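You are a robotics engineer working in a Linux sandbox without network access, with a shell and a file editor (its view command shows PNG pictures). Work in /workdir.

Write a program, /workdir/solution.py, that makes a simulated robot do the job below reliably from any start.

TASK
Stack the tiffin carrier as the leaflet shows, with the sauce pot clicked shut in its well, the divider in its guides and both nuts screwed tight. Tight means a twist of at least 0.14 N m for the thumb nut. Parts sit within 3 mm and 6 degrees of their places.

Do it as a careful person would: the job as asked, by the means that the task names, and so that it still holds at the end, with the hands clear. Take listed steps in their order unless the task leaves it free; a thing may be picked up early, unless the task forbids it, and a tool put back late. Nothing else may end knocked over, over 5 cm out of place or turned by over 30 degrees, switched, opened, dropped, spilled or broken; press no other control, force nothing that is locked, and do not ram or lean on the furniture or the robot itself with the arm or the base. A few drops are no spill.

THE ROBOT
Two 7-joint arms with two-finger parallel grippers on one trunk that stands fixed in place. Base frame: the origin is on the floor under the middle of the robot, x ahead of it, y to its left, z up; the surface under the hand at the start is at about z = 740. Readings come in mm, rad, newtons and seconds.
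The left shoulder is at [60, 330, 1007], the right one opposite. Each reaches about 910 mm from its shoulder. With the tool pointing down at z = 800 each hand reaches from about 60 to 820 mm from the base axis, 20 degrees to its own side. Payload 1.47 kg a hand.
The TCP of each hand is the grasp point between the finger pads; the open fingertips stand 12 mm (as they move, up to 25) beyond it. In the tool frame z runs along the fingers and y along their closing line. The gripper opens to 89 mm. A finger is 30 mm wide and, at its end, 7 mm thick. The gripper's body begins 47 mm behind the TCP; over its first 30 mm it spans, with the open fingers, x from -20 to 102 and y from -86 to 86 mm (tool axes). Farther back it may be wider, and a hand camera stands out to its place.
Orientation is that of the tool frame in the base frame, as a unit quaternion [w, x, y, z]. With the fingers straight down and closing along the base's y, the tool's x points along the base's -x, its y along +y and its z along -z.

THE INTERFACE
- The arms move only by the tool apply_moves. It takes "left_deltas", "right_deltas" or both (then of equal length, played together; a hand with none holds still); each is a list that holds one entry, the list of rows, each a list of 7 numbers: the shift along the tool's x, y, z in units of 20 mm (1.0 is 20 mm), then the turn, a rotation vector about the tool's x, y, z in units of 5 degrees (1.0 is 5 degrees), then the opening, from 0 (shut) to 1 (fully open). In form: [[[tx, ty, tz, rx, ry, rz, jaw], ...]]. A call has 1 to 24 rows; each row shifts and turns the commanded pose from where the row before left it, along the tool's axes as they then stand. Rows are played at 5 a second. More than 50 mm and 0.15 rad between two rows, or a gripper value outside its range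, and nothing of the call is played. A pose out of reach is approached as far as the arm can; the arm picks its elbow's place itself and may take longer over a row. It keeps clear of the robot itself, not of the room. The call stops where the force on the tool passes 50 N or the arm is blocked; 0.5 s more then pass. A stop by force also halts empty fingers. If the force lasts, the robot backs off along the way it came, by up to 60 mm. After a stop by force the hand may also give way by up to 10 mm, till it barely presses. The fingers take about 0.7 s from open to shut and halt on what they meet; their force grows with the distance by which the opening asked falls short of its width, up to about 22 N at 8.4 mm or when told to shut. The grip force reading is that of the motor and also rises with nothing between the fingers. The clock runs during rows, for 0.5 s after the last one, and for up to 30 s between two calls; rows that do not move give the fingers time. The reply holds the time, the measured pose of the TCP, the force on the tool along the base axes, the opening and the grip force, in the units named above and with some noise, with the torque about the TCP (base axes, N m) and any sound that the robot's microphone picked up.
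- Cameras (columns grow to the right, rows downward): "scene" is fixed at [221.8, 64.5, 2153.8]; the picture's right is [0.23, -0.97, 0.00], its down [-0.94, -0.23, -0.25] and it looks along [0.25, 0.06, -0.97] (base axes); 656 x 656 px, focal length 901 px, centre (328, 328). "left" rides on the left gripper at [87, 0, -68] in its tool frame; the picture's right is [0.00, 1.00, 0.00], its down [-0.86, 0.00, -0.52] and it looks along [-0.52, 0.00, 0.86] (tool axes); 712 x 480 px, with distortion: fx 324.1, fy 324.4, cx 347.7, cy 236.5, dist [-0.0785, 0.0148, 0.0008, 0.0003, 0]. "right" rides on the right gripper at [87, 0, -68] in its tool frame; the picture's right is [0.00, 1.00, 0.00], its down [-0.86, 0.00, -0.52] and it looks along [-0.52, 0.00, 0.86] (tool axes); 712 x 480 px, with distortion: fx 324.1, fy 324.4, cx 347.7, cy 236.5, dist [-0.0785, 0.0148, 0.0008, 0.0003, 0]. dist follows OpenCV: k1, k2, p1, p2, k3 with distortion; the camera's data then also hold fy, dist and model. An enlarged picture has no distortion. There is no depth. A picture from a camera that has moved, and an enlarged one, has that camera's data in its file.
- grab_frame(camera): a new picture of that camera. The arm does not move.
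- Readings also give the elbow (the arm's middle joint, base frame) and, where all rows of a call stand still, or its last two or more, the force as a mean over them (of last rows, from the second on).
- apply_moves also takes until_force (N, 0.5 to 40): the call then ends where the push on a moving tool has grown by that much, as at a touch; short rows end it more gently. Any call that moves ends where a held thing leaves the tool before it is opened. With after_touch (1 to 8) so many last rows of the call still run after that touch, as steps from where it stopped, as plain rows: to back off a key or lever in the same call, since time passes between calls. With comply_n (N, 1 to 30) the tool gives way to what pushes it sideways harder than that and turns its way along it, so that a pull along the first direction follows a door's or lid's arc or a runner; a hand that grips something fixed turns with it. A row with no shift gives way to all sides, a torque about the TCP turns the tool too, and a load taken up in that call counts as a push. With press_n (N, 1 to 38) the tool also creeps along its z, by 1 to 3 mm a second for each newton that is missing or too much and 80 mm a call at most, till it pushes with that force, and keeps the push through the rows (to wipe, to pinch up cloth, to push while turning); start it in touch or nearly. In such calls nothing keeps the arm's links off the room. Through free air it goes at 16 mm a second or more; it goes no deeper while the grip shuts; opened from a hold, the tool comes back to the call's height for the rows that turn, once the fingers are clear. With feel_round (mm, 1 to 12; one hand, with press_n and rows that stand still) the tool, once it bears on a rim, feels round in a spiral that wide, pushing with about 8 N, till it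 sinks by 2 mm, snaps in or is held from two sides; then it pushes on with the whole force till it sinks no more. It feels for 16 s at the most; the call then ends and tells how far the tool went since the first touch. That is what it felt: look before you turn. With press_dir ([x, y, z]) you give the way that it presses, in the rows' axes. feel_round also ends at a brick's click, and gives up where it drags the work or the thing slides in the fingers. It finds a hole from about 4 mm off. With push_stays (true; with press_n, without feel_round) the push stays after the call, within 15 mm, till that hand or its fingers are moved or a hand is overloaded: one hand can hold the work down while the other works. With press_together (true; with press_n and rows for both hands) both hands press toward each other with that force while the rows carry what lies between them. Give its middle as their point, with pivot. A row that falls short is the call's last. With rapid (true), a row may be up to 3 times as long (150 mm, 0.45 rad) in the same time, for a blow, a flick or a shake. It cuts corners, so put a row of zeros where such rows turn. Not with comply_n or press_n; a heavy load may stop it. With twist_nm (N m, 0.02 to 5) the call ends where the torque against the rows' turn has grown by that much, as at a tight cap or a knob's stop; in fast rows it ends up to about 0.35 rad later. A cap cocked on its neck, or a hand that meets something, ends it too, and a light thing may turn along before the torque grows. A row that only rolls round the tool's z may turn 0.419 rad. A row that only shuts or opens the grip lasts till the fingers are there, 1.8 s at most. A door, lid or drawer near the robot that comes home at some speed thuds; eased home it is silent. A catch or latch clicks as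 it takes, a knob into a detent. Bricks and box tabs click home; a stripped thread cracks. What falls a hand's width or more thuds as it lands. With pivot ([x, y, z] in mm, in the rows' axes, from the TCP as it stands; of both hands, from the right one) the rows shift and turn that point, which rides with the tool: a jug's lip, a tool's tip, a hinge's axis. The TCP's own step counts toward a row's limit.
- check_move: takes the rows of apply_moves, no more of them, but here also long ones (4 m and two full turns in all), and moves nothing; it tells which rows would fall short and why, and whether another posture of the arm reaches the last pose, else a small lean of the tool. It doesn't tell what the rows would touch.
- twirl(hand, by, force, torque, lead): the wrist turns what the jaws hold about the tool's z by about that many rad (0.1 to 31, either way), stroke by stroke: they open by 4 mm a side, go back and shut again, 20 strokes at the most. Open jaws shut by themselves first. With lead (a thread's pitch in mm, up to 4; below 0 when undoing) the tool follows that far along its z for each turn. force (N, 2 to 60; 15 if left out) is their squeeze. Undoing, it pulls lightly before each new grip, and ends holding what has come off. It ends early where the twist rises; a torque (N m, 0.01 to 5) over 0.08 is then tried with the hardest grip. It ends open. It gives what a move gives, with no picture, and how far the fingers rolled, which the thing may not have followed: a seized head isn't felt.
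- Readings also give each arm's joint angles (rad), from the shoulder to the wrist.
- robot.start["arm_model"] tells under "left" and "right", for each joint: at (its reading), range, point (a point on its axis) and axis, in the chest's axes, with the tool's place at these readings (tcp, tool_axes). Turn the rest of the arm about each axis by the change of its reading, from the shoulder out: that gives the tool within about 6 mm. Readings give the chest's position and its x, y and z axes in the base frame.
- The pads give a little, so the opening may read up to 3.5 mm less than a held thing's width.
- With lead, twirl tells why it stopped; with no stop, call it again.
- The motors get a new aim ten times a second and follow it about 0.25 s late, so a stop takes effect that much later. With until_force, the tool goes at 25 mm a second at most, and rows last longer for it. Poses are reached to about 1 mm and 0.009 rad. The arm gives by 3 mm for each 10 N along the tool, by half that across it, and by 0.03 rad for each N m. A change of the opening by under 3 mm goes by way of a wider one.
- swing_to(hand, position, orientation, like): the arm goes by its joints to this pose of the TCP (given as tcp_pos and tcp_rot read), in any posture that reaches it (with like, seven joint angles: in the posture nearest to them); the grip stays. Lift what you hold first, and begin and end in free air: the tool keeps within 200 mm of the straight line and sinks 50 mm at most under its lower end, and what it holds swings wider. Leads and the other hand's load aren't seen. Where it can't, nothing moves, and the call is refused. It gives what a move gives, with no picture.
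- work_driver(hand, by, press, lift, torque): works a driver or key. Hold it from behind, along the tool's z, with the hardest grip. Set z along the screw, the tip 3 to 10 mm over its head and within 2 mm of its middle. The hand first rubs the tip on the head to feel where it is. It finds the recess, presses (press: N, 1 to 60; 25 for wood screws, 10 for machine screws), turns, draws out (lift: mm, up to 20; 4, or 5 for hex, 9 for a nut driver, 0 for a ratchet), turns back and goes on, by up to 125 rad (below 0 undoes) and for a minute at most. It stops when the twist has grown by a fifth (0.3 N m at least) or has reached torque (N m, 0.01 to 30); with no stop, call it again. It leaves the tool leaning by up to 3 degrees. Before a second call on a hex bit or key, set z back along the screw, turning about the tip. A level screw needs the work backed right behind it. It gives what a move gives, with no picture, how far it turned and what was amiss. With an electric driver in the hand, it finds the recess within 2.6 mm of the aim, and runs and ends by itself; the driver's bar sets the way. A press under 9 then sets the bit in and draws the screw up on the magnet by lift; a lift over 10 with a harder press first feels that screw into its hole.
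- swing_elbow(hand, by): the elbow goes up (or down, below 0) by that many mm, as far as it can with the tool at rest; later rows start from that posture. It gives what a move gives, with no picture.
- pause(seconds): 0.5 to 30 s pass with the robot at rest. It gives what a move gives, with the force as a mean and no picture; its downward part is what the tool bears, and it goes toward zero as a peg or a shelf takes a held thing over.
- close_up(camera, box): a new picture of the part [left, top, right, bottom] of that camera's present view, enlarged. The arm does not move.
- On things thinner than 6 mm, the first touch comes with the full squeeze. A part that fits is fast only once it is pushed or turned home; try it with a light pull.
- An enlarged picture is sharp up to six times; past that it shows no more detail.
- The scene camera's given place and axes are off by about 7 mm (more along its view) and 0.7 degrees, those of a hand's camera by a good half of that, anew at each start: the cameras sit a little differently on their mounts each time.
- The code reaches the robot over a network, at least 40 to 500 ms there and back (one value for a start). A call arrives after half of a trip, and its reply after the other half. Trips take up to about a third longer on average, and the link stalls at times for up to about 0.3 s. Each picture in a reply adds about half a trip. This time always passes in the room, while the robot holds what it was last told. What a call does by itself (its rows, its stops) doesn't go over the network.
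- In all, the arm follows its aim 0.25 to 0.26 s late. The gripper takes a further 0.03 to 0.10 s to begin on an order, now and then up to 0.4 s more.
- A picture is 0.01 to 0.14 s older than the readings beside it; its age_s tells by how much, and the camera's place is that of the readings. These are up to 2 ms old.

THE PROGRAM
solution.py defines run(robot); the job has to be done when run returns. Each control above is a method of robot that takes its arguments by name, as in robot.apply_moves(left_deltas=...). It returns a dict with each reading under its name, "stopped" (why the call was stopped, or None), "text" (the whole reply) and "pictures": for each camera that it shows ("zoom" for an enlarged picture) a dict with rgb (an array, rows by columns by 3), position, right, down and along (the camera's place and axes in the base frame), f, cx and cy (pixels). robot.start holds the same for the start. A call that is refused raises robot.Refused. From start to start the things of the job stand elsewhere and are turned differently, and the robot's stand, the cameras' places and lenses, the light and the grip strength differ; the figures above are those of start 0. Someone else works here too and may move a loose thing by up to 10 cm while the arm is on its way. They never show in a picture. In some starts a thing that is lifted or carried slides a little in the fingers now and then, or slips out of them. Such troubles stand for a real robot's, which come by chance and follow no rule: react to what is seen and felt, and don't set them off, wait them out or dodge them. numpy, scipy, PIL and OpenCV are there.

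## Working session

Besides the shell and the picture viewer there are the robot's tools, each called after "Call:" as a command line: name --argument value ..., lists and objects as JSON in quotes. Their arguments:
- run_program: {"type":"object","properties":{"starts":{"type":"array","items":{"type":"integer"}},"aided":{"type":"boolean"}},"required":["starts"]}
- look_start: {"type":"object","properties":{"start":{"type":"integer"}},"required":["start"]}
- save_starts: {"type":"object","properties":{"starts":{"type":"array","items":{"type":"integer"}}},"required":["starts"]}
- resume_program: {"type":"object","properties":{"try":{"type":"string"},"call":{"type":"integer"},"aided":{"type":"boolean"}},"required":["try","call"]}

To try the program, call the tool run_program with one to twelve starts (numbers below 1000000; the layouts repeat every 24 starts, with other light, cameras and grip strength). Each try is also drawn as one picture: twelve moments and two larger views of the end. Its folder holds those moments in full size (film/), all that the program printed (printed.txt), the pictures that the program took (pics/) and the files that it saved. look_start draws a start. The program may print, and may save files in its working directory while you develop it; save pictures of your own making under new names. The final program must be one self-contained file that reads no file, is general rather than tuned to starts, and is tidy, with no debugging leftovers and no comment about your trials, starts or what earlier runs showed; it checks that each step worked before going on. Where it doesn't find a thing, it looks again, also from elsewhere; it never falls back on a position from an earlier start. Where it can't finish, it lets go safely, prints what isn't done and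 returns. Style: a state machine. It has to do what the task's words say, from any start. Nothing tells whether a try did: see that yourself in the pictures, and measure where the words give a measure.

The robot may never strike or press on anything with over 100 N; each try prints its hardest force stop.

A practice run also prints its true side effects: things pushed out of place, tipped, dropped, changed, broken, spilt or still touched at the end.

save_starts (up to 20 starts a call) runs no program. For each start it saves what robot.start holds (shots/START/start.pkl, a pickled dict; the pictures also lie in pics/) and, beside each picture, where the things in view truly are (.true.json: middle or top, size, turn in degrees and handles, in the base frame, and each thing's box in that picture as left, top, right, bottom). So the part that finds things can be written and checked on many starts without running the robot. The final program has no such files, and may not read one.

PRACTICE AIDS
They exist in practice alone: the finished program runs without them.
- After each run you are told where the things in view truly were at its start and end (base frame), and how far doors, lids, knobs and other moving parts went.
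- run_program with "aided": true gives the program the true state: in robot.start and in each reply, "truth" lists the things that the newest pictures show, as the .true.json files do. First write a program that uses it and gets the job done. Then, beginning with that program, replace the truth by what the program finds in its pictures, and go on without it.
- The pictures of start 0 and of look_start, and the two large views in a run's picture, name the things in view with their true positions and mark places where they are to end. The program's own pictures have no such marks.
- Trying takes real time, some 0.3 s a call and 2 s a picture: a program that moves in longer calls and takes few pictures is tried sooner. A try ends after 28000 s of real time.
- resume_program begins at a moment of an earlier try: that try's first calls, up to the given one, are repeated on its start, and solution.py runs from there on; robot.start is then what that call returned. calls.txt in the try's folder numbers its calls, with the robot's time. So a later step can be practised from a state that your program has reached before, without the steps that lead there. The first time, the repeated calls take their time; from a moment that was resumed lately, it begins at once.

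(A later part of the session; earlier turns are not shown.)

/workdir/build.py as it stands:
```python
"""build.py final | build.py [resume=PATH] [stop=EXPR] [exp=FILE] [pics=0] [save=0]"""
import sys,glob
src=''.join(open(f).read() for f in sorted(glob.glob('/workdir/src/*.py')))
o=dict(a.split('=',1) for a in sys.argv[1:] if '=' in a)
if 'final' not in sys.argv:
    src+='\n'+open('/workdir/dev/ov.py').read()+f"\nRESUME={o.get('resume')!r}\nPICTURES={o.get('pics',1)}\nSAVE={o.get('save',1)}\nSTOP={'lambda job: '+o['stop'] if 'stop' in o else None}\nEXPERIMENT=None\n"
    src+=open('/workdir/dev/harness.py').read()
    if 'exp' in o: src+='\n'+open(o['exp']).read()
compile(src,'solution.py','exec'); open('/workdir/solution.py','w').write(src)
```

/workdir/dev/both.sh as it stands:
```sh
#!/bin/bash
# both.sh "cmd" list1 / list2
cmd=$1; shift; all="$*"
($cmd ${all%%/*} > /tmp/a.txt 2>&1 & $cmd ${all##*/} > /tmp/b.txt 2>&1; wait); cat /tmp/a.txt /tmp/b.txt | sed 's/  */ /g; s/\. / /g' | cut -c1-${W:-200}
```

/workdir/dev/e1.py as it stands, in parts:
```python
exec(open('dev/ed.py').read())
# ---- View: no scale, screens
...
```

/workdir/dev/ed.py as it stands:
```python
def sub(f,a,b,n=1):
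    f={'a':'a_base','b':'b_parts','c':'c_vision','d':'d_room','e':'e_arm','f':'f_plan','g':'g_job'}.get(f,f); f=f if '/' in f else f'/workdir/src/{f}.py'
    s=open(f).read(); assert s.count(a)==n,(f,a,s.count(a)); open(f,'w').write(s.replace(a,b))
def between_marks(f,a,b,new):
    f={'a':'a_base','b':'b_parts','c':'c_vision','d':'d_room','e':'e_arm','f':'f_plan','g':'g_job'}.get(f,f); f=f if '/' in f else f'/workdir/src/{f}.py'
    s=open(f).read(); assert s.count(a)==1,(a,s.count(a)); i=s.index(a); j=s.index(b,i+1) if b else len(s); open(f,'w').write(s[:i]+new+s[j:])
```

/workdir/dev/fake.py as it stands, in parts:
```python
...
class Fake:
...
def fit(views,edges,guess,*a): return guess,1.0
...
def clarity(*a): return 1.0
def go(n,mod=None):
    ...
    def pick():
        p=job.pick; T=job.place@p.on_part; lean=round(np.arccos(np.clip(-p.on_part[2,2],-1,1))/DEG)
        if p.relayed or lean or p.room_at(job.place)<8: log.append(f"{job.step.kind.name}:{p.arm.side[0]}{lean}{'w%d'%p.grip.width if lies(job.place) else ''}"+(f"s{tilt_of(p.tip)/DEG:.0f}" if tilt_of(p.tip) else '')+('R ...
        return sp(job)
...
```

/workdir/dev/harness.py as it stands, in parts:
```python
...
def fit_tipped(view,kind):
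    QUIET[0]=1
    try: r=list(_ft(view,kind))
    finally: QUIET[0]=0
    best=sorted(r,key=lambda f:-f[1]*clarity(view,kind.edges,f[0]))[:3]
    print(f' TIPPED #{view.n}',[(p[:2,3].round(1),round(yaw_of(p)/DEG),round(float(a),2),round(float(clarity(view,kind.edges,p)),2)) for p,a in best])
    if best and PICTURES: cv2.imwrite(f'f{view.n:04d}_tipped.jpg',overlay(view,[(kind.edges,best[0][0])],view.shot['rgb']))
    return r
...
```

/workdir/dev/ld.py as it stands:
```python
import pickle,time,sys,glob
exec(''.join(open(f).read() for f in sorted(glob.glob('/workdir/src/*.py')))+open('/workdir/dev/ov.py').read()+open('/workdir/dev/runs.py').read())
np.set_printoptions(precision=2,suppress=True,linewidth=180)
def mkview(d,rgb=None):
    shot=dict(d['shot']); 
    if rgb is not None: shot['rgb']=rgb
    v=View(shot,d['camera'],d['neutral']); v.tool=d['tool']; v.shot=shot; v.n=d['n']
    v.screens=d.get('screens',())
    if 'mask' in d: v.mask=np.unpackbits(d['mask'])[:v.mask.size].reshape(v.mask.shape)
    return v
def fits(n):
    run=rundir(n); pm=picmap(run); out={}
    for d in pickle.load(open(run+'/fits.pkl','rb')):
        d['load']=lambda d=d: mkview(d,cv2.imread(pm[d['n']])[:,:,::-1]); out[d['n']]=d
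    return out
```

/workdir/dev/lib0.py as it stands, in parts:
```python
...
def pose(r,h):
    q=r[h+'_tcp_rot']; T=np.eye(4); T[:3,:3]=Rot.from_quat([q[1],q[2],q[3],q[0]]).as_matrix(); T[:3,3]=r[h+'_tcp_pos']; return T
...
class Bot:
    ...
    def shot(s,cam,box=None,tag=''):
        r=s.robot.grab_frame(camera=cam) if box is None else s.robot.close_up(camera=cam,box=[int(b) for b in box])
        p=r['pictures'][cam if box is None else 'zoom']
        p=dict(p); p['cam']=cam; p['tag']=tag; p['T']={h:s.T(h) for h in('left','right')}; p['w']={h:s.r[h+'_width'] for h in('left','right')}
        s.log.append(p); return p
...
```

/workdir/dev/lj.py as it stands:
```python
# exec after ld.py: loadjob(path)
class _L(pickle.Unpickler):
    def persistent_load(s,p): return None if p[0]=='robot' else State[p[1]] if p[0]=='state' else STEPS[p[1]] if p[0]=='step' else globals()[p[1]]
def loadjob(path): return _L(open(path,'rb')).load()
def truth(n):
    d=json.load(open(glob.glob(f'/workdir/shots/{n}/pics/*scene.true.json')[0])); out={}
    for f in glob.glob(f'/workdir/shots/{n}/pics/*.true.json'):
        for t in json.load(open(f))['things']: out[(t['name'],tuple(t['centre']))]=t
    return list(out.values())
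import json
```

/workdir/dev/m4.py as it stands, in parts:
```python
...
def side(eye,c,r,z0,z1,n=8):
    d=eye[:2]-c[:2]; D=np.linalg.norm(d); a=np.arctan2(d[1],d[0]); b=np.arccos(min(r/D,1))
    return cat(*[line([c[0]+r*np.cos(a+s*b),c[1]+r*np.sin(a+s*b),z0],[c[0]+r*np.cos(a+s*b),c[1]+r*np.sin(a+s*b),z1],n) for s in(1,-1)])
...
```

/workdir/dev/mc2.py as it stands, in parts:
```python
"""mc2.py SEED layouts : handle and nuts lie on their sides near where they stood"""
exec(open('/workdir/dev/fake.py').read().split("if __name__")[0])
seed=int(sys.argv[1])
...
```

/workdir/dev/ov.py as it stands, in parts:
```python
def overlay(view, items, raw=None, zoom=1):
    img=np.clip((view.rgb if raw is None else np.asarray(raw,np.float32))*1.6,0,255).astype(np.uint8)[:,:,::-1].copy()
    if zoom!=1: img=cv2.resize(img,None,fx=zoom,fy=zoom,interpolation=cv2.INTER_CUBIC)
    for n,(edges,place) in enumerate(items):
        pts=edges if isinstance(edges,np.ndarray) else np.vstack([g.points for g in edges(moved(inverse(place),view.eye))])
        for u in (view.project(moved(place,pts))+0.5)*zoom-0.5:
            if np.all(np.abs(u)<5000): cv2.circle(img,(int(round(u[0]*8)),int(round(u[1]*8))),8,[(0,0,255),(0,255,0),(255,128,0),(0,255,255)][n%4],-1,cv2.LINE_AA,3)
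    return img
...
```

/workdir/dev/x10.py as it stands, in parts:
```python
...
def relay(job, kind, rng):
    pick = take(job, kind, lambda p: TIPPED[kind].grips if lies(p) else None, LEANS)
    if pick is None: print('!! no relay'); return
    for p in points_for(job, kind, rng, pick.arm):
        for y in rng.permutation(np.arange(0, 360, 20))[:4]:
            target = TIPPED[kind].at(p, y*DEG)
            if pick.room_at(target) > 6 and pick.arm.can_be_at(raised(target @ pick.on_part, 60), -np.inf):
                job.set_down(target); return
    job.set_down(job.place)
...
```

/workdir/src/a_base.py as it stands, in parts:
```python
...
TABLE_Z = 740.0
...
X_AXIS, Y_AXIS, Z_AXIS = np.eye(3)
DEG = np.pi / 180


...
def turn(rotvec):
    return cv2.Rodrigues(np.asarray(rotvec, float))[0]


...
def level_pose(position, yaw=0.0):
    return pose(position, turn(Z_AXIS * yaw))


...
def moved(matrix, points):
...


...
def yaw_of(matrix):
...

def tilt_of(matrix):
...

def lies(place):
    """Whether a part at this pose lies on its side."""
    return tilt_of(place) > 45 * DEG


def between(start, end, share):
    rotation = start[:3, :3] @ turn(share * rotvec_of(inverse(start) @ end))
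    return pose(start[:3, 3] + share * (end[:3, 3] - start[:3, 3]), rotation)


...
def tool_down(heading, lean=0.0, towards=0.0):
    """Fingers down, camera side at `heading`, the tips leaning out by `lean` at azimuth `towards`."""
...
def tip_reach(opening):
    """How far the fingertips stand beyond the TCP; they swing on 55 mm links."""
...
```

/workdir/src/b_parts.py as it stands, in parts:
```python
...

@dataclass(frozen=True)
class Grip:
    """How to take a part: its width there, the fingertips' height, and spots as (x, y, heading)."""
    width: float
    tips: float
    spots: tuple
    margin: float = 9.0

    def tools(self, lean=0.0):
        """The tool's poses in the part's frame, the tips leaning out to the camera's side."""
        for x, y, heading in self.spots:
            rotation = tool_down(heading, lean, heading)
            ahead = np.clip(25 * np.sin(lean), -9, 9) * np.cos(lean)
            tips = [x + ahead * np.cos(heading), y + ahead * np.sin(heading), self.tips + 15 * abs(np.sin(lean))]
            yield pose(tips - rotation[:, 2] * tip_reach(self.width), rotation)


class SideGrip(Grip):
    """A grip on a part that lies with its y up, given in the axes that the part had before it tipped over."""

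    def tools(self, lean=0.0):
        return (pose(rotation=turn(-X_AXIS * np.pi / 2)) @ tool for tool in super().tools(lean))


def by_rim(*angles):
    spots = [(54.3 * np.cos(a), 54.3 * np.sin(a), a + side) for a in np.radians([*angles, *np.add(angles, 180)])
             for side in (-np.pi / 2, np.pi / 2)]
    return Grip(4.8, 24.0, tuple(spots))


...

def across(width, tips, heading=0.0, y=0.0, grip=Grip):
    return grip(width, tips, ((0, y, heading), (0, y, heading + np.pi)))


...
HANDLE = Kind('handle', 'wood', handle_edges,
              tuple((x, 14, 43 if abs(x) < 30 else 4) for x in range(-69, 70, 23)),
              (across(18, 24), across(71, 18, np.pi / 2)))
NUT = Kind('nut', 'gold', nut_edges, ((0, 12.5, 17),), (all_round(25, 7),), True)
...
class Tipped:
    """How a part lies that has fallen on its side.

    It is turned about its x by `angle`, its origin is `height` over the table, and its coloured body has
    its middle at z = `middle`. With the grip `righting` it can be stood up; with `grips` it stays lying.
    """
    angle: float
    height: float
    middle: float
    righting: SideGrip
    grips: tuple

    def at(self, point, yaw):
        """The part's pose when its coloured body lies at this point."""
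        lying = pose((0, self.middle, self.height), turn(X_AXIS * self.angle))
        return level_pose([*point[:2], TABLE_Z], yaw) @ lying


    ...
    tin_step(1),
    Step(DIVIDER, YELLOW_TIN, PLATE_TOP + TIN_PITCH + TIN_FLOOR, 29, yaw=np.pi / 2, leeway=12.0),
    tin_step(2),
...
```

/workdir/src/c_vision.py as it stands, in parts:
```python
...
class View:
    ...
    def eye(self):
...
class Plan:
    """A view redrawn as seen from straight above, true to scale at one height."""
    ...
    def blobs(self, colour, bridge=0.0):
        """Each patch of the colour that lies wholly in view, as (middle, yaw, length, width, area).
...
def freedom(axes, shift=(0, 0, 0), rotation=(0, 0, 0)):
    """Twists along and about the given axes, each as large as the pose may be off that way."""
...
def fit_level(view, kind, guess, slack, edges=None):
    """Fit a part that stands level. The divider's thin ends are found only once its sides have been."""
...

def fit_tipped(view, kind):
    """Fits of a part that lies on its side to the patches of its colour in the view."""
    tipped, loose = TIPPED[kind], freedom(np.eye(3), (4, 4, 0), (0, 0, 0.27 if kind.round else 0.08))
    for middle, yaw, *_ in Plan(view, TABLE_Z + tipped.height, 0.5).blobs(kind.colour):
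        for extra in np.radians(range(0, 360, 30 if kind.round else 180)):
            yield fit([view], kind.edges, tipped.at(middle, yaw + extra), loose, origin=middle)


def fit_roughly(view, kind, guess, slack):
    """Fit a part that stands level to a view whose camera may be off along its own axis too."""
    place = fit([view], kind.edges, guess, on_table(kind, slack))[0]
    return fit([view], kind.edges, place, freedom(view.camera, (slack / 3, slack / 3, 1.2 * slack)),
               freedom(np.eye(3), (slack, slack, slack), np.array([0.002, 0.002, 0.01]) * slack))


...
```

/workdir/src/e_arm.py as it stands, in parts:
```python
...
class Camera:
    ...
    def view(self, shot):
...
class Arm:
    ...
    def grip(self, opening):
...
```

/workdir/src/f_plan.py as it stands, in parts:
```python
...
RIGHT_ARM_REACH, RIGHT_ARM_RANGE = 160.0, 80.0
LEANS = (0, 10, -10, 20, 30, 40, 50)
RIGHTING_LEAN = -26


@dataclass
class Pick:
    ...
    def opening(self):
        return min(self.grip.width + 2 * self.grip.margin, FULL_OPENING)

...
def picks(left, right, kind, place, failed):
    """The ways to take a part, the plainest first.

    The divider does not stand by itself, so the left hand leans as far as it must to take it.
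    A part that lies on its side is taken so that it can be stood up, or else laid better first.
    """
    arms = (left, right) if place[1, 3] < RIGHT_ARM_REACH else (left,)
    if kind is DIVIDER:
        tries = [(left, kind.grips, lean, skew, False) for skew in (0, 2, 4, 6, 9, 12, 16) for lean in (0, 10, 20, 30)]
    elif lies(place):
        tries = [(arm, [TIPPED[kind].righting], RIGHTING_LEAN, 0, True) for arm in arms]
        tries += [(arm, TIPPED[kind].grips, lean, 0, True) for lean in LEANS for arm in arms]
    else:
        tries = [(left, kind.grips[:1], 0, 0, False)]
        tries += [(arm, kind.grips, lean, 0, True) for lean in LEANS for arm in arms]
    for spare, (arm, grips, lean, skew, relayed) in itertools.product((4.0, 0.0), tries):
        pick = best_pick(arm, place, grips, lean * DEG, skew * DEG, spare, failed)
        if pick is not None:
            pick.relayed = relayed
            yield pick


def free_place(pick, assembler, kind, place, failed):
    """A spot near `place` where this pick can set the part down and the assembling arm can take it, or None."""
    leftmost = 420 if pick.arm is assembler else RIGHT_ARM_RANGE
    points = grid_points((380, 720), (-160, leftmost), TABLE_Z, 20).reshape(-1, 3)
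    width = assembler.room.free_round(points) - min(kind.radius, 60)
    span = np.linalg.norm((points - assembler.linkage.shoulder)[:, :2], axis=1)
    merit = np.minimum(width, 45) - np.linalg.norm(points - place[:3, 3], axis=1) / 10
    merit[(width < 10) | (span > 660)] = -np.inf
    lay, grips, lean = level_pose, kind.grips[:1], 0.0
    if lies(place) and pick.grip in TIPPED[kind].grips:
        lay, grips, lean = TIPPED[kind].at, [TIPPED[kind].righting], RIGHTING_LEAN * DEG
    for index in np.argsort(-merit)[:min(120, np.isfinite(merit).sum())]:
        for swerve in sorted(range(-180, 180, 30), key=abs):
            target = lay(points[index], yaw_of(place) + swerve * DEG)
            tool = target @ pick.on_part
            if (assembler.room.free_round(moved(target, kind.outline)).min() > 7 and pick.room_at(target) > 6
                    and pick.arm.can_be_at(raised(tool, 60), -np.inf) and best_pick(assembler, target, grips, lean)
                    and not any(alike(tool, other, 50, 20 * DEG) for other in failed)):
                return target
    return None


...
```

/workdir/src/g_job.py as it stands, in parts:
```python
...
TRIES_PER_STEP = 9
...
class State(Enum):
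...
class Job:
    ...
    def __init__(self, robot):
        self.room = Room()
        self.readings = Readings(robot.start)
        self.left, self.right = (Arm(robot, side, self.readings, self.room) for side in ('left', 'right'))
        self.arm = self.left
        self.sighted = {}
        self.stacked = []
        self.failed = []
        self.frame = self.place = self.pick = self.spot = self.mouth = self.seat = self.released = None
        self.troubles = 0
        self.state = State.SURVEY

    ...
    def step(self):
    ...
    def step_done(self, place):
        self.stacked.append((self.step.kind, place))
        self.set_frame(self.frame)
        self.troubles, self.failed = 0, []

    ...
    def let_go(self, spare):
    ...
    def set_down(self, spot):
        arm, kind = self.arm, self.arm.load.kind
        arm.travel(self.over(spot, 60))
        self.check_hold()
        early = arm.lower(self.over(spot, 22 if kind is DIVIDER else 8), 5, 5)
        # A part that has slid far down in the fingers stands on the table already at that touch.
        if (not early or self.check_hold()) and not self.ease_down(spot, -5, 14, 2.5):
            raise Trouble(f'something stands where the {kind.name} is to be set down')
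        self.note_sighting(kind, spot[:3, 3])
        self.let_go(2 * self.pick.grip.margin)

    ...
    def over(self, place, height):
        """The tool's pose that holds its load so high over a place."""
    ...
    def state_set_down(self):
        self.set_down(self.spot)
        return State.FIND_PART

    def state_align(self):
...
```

```bash
cd /workdir; grep -n "margin" src/f_plan.py src/g_job.py src/b_parts.py; python3 - <<'EOF'
exec(open('dev/ed.py').read())
between_marks('a','def lies(place):','def between(','')
between_marks('b','''    """How to take a part: its width''','def by_rim(','''    """How to take a part: its width there, the fingertips' height, and spots as (x, y, heading).

    If the part has `tipped` about its x by some angle, these are given in the axes that it had before.
    """
    width: float
    tips: float
    spots: tuple
    tipped: float = 0.0

    def tools(self, lean=0.0):
        """The tool's poses in the part's frame, the tips leaning out to the camera's side."""
        untip = pose(rotation=turn(-X_AXIS * self.tipped))
        for x, y, heading in self.spots:
            rotation = tool_down(heading, lean, heading)
            ahead = np.clip(25 * np.sin(lean), -9, 9) * np.cos(lean)
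            tips = [x + ahead * np.cos(heading), y + ahead * np.sin(heading), self.tips + 15 * abs(np.sin(lean))]
            yield untip @ pose(tips - rotation[:, 2] * tip_reach(self.width), rotation)


''')
sub('b','''def across(width, tips, heading=0.0, y=0.0, grip=Grip):
    return grip(width, tips, ((0, y, heading), (0, y, heading + np.pi)))''','''def across(width, tips, heading=0.0, y=0.0, tipped=0.0):
    return Grip(width, tips, ((0, y, heading), (0, y, heading + np.pi)), tipped)''')
between_marks('b','''    """How a part lies that has fallen''','''@dataclass(frozen=True)
class Step''','''    """How a part lies that has tipped over.

    It is turned about its x by `angle`; its origin is `height` over the table and `aside` from the middle of
    its coloured body. With the grip `righting` it can be stood up; with `grips` it stays lying.
    """
    angle: float
    height: float
    aside: float
    righting: Grip
    grips: tuple

    def at(self, point, yaw):
        """The part's pose when its coloured body lies at this point."""
        lying = pose((0, self.aside, self.height), turn(X_AXIS * self.angle))
        return level_pose([*point[:2], TABLE_Z], yaw) @ lying


QUARTER = np.pi / 2
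NUT_RIGHTING = Grip(25, -11, ((0, -23.1, -QUARTER),), QUARTER)
TIPPED = {
    HANDLE: [Tipped(94.3 * DEG, 12.2, 35.0, Grip(71, -7, ((0, -31.6, -QUARTER),), QUARTER),
                    (across(71, -6, QUARTER, -32, QUARTER), across(43, -5, 0, -21.5, QUARTER)))],
    NUT: [Tipped(QUARTER, 12.5, 8.5, NUT_RIGHTING,
                 (across(25, -10, QUARTER, -12, QUARTER), across(17, -10, 0, -8.5, QUARTER))),
          Tipped(50 * DEG, 5.0, 8.5, NUT_RIGHTING, (across(25, -2.5, QUARTER, -9, 50 * DEG),))],
}


def tipped_as(kind, place):
    """How a part at this pose has tipped over; None if it stands."""
    return next((way for way in TIPPED.get(kind, ()) if abs(tilt_of(place) - way.angle) < 10 * DEG), None)


''')
sub('b',"across(71, 18, np.pi / 2)","across(71, 18, QUARTER)")
sub('b',"QUARTER = np.pi / 2\n","")
sub('b',"for side in (-np.pi / 2, np.pi / 2)]","for side in (-QUARTER, QUARTER)]")
sub('b',"yaw=np.pi / 2","yaw=QUARTER")
sub('a',"DEG = np.pi / 180\n","DEG, QUARTER = np.pi / 180, np.pi / 2\n")
between_marks('c','def fit_tipped(view, kind):','def fit_roughly(','''def fit_tipped(view, kind):
    """Fits of a part that has tipped over to the patches of its colour in the view."""
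    loose = freedom(np.eye(3), (4, 4, 0), (0, 0, 0.27 if kind.round else 0.08))
    for middle, yaw, *_ in Plan(view, TABLE_Z + 12, 0.5).blobs(kind.colour):
        for tipped, extra in itertools.product(TIPPED[kind], range(0, 360, 30 if kind.round else 180)):
            yield fit([view], kind.edges, tipped.at(middle, yaw + extra * DEG), loose, origin=middle)


''')
sub('f',"self.grip.width + 2 * self.grip.margin","self.grip.width + PICK_SPARE")
sub('g',"self.let_go(2 * self.pick.grip.margin)","self.let_go(PICK_SPARE)")
sub('f',"RIGHTING_LEAN = -26\n","RIGHTING_LEAN = -26\nPICK_SPARE = 18.0\n")
sub('f',"""    arms = (left, right) if place[1, 3] < RIGHT_ARM_REACH else (left,)
""","""    arms = (left, right) if place[1, 3] < RIGHT_ARM_REACH else (left,)
    tipped = tipped_as(kind, place)
""")
sub('f',"""    elif lies(place):
        tries = [(arm, [TIPPED[kind].righting], RIGHTING_LEAN, 0, True) for arm in arms]
        tries += [(arm, TIPPED[kind].grips, lean""","""    elif tipped:
        tries = [(arm, [tipped.righting], RIGHTING_LEAN, 0, True) for arm in arms]
        tries += [(arm, tipped.grips, lean""")
sub('f',"A part that lies on its side is","A part that has tipped over is")
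sub('f',"""    if lies(place) and pick.grip in TIPPED[kind].grips:
        lay, grips, lean = TIPPED[kind].at, [TIPPED[kind].righting], RIGHTING_LEAN * DEG
""","""    tipped = tipped_as(kind, place)
    if tipped and pick.grip in tipped.grips:
        lay, grips, lean = tipped.at, [tipped.righting], RIGHTING_LEAN * DEG
""")
sub('g',"""        self.troubles = 0
        self.state""","""        self.troubles = self.set_downs = 0
        self.state""")
sub('g',"self.troubles, self.failed = 0, []","self.troubles, self.set_downs, self.failed = 0, 0, []")
sub('g',"""        self.set_down(self.spot)
        return State.FIND_PART""","""        self.set_down(self.spot)
        self.set_downs += 1
        return State.FIND_PART if self.set_downs < TRIES_PER_STEP else State.GIVE_UP""")
sub('/workdir/dev/fake.py',"lies(P)","tipped_as(k,P)")
sub('/workdir/dev/fake.py',"lies(job.place)","tipped_as(job.step.kind,job.place)")
sub('/workdir/dev/mc2.py',"TIPPED[kind].at","TIPPED[kind][-1 if key[1]==9 else 0].at")
sub('/workdir/dev/x10.py',"TIPPED[kind].grips if lies(p) else None","tipped_as(kind,p) and tipped_as(kind,p).grips")
sub('/workdir/dev/x10.py',"TIPPED[kind].at","tipped_as(kind,job.place).at")
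EOF
cat > /tmp/t.py <<'EOF'
exec(open('/workdir/dev/ld.py').read()+open('/workdir/dev/lj.py').read())
for r,n in (('29:0',288),('29:111',281),('29:3',273),('29:3',303),('29:3',333),('29:7',273),('29:7',303),('29:118',410),('29:118',440)):
    d=fits(r)[n]; v=d['load'](); t=time.time()
    F=[fit_level(v,NUT,d['guess'],10),*fit_tipped(v,NUT)]
    F=sorted([(a*clarity(v,nut_edges,p),a,p) for p,a in F],key=lambda e:-e[0]); best={}
    for s,a,p in F: best.setdefault(round(tilt_of(p)/DEG),(round(s,2),round(float(a),2),moved(p,[0,0,8.5]).round(1),round(yaw_of(p)/DEG)))
    print(r,n,round(time.time()-t,1),{k:f'{b[0]} {b[1]} {b[2]} {b[3]}' for k,b in best.items()})
    if n==288:
        P=F[0][2]; Q,a=fit([v],nut_edges,P,freedom(P,(1,1,0),(.1,.1,0)),origin=moved(P,[0,0,10])); print(tilt_of(Q)/DEG,a)
        cv2.imwrite('dev/o.png',overlay(v,[(nut_edges,P)],v.shot['rgb']))
EOF
python3 /tmp/t.py
```

```text
src/f_plan.py:26:        return min(self.grip.width + 2 * self.grip.margin, FULL_OPENING)
src/g_job.py:265:        self.let_go(2 * self.pick.grip.margin)
src/b_parts.py:179:    margin: float = 9.0
29:0 288 0.8 {50: '1.87 0.98 [446.1 -35.3 750.5] -4', 0: '0.68 0.55 [447.1 -37.2 748.5] 90', 90: '0.62 0.5 [444.  -34.3 752.5] 25'}
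49.017918834171745 0.9791666666666666
29:111 281 0.7 {0: '1.64 0.75 [ 558.3 -120.6  748.5] 90', 90: '0.91 0.64 [ 558.2 -115.4  752.5] 3', 50: '0.82 0.58 [ 559.8 -122.5  750.5] -159'}
29:3 273 0.7 {90: '1.68 0.89 [412.1 381.4 752.5] -24', 50: '0.51 0.56 [410.4 377.2 750.5] 156', 0: '0.26 0.42 [410.5 386.7 748.5] 153'}Traceback (most recent call last):
  File "/tmp/t.py", line 3, in <module>
    d=fits(r)[n]; v=d['load'](); t=time.time()
      ~~~~~~~^^^
KeyError: 303
```

```bash
cd /workdir; sed -i 's/50 \* DEG/49 * DEG/g' src/b_parts.py; cat > /tmp/t.py <<'EOF'
exec(open('/workdir/dev/ld.py').read()+open('/workdir/dev/lj.py').read())
for s in (0,3,7,14,111,118):
  for n,d in fits(f'29:{s}').items():
    if d['edges']!='nut_edges' or d['who']!='fit_level' or abs(d['loose'][0,0]-10)>.1: continue
    v=d['load']()
    F=[fit_level(v,NUT,d['guess'],10),*fit_tipped(v,NUT)]
    F=sorted([(a*clarity(v,nut_edges,p),a,p) for p,a in F],key=lambda e:-e[0]); best={}
    for c,a,p in F: best.setdefault(round(tilt_of(p)/DEG),f'{c:.2f}/{a:.2f}')
    print(s,n,best)
EOF
python3 /tmp/t.py; W=230 dev/both.sh "python3 dev/mc2.py 3" 0 5 9 / 12 15 22
```

```text
0 250 {0: '1.97/1.00', 90: '0.57/0.58', 49: '0.50/0.47'}
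0 256 {0: '1.98/1.00', 90: '0.54/0.52', 49: '0.49/0.45'}
0 288 {49: '1.88/0.98', 0: '0.68/0.55', 90: '0.62/0.50'}
0 294 {0: '2.01/1.00', 90: '0.55/0.52', 49: '0.51/0.46'}
0 300 {0: '2.00/1.00', 90: '0.59/0.56', 49: '0.51/0.47'}
3 241 {0: '1.90/0.94', 90: '0.68/0.62', 49: '0.56/0.51'}
3 247 {0: '2.05/1.00', 90: '0.60/0.55', 49: '0.59/0.50'}
3 273 {90: '1.68/0.89', 49: '0.48/0.54', 0: '0.26/0.42'}
3 300 {90: '1.59/0.86', 0: '0.80/0.66', 49: '0.44/0.49'}
3 329 {90: '1.58/0.89', 49: '0.42/0.53', 0: '0.41/0.47'}
3 361 {0: '2.07/1.00', 90: '0.61/0.56', 49: '0.51/0.47'}
7 240 {0: '2.11/1.00', 90: '0.61/0.56', 49: '0.54/0.45'}
7 246 {0: '2.09/1.00', 90: '0.62/0.56', 49: '0.54/0.46'}
7 273 {90: '1.59/0.91', 49: '0.41/0.51', 0: '0.35/0.55'}
7 300 {90: '1.63/0.95', 0: '0.44/0.56', 49: '0.38/0.52'}
7 330 {90: '1.62/0.94', 0: '0.40/0.49', 49: '0.38/0.47'}
7 363 {0: '2.08/1.00', 90: '0.65/0.59', 49: '0.52/0.47'}
14 213 {0: '2.28/1.00', 90: '0.69/0.62', 49: '0.56/0.48'}
14 219 {0: '2.34/1.00', 90: '0.67/0.61', 49: '0.56/0.46'}
14 246 {90: '1.78/0.92', 49: '0.46/0.55', 0: '0.31/0.44'}
14 280 {0: '2.27/1.00', 90: '0.68/0.59', 49: '0.62/0.51'}
111 249 {0: '2.25/1.00', 90: '0.65/0.56', 49: '0.62/0.48'}
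111 255 {0: '2.30/1.00', 90: '0.68/0.55', 49: '0.63/0.49'}
111 281 {0: '1.64/0.75', 90: '0.91/0.64', 49: '0.86/0.62'}
111 287 {0: '1.65/0.77', 90: '0.94/0.67', 49: '0.82/0.59'}
118 377 {0: '2.07/1.00', 90: '0.54/0.52', 49: '0.50/0.44'}
118 383 {0: '2.09/1.00', 90: '0.55/0.52', 49: '0.48/0.42'}
118 410 {90: '1.41/0.81', 49: '0.39/0.44', 0: '0.26/0.44'}
118 437 {90: '1.63/0.91', 0: '0.66/0.58', 49: '0.44/0.54'}
118 467 {0: '1.81/0.94', 90: '0.60/0.58', 49: '0.53/0.45'}
0 done 10 t1541 calls 782 pics 199 cpu 15 sauce pot:l20Rg13 lid:r10Rg37 handle:r64w71Rg94 nut:l90w17Rg18 nut:l64w25Rg30
 arm 18 l PICK1 [785 88 778.] | limit 25 l FIND_P7 [ 388 84 1017.] | sw 10 l FIND_P4 [ 555 197 1025.] | wall 58 l PICK3 [ 711 358 1019.]
 handle at [428 98.] yaw -132 frame [605 175.]
 nut at [533 97.] yaw 69 frame [605 175.]
5 done 10 t1644 calls 830 pics 210 cpu 17 divider:l21s6g27 lid:r10Rg28 handle:r130w71Rg42 handle:l64w71Rg6 nut:l80w25Rg15 nut:l64w25Rg39 nut:l59w25Rg9 nut:l64w25Rg11
 arm 15 l PICK8 [739 24 770.] | limit 30 l CALIBR0 [ 357 334 1017.] | sw 16 l ALIGN0 [576 140 987.] | wall 81 l CALIBR0 [ 335 384 1016.]
 handle at [ 836 -127.] yaw 123 frame [630 140.]
 nut at [749 17.] yaw -127 frame [630 140.]
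 nut at [562 38.] yaw 150 frame [630 140.]
9 done 10 t1622 calls 812 pics 205 cpu 20 stopper:r0Rg36 divider:l2s2g30 lid:r10Rg35 handle:r140w71Rg70 handle:l64w71Rg10 nut:l64w25Rg129 nut:l64w25Rg24
 arm 10 l PICK7 [599 -42 766.] | limit 44 l PICK2 [ 378 -128 1025.] | sw 4 l FIND_P1 [ 523 173 1017.] | wall 54 l ALIGN9 [ 540 400 1025.]
 handle at [ 854 -189.] yaw 68 frame [576 162.]
 nut at [475 -29.] yaw -58 frame [576 162.]
 nut at [685 299.] yaw -19 frame [576 162.]
12 done 7 t868 calls 428 pics 135 cpu 11 divider:l12s12g26 lid:r0Rg42
 arm 26 l ALIGN1 [ 614 426 1024.] | limit 39 l CALIBR0 [ 395 345 1017.] | sw 16 l ALIGN0 [565 110 987.] | wall 26 l ALIGN1 [ 614 426 1024.]
 FIND_PART: the handle is out of reach
 Not done: the handle
 Not done: the nut
 handle at [ 915 -213.] yaw -128 frame [618 121.]
15 done 10 t1504 calls 755 pics 192 cpu 13 divider:l20g22 handle:r90w43Rg15 handle:l64w71Rg53 nut:l64w25Rg14 nut:r64w25Rg65
 arm 43 l ALIGN3 [ 710 386 1014.] | limit 20 r PICK9 [643 -64 829.] | sw 15 l FIND_P6 [ 574 164 1025.] | wall 43 l ALIGN3 [ 710 386 1014.]
 handle at [ 749 -186.] yaw -177 frame [628 163.]
 nut at [547 234.] yaw -54 frame [628 163.]
 nut at [656 -56.] yaw -85 frame [628 163.]
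 unreachable row PICK nut [657 -56 810.] stretch 647
22 done 10 t1538 calls 779 pics 199 cpu 15 handle:r90w43Rg19 handle:l64w71Rg38 nut:l64w25Rg99 nut:l39w25Rg9 nut:l64w25Rg24
 arm 28 l SET_DO9 [640 21 771.] | limit 19 l SURVEY0 [ 475 339 1025.] | sw 10 l FIND_P6 [ 539 158 1025.] | wall 70 l ALIGN3 [ 675 351 1025.]
 handle at [ 614 -109.] yaw 9 frame [593 159.]
 nut at [457 25.] yaw -108 frame [593 159.]
 nut at [694 127.] yaw 103 frame [593 159.]
 unreachable row PICK nut [709 130 804.] stretch 644
```

```bash
cd /workdir; for s in 0 3 7 14 111 118; do grep -m3 "SPOT.*handle" runs/029_start$s/out.txt | tr '\n' ' '; echo; done; df -h /workdir | tail -1; rm -rf runs/00*_start*/ runs/01[0-9]_start*/f0*.jpg; rm -rf src_v9; cp -r src src_v9; python3 build.py
```

```text
 SPOT #8 handle:   SPOT #11 handle:   SPOT #14 handle: [ 771. -167.] 
 SPOT #7 handle:   SPOT #10 handle:   SPOT #13 handle: [ 852. -214.] 
 SPOT #7 handle:   SPOT #10 handle:   SPOT #13 handle: [ 803. -148.] 
 SPOT #8 handle:   SPOT #11 handle:   SPOT #14 handle: [ 798. -185.] 
 SPOT #7 handle:   SPOT #10 handle:   SPOT #13 handle: [ 718. -181.] 
 SPOT #8 handle:   SPOT #11 handle: [ 638. -174.]  SPOT #14 handle: [ 636. -173.] 
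/dev/vda        252G   17G   65G  21% /
```

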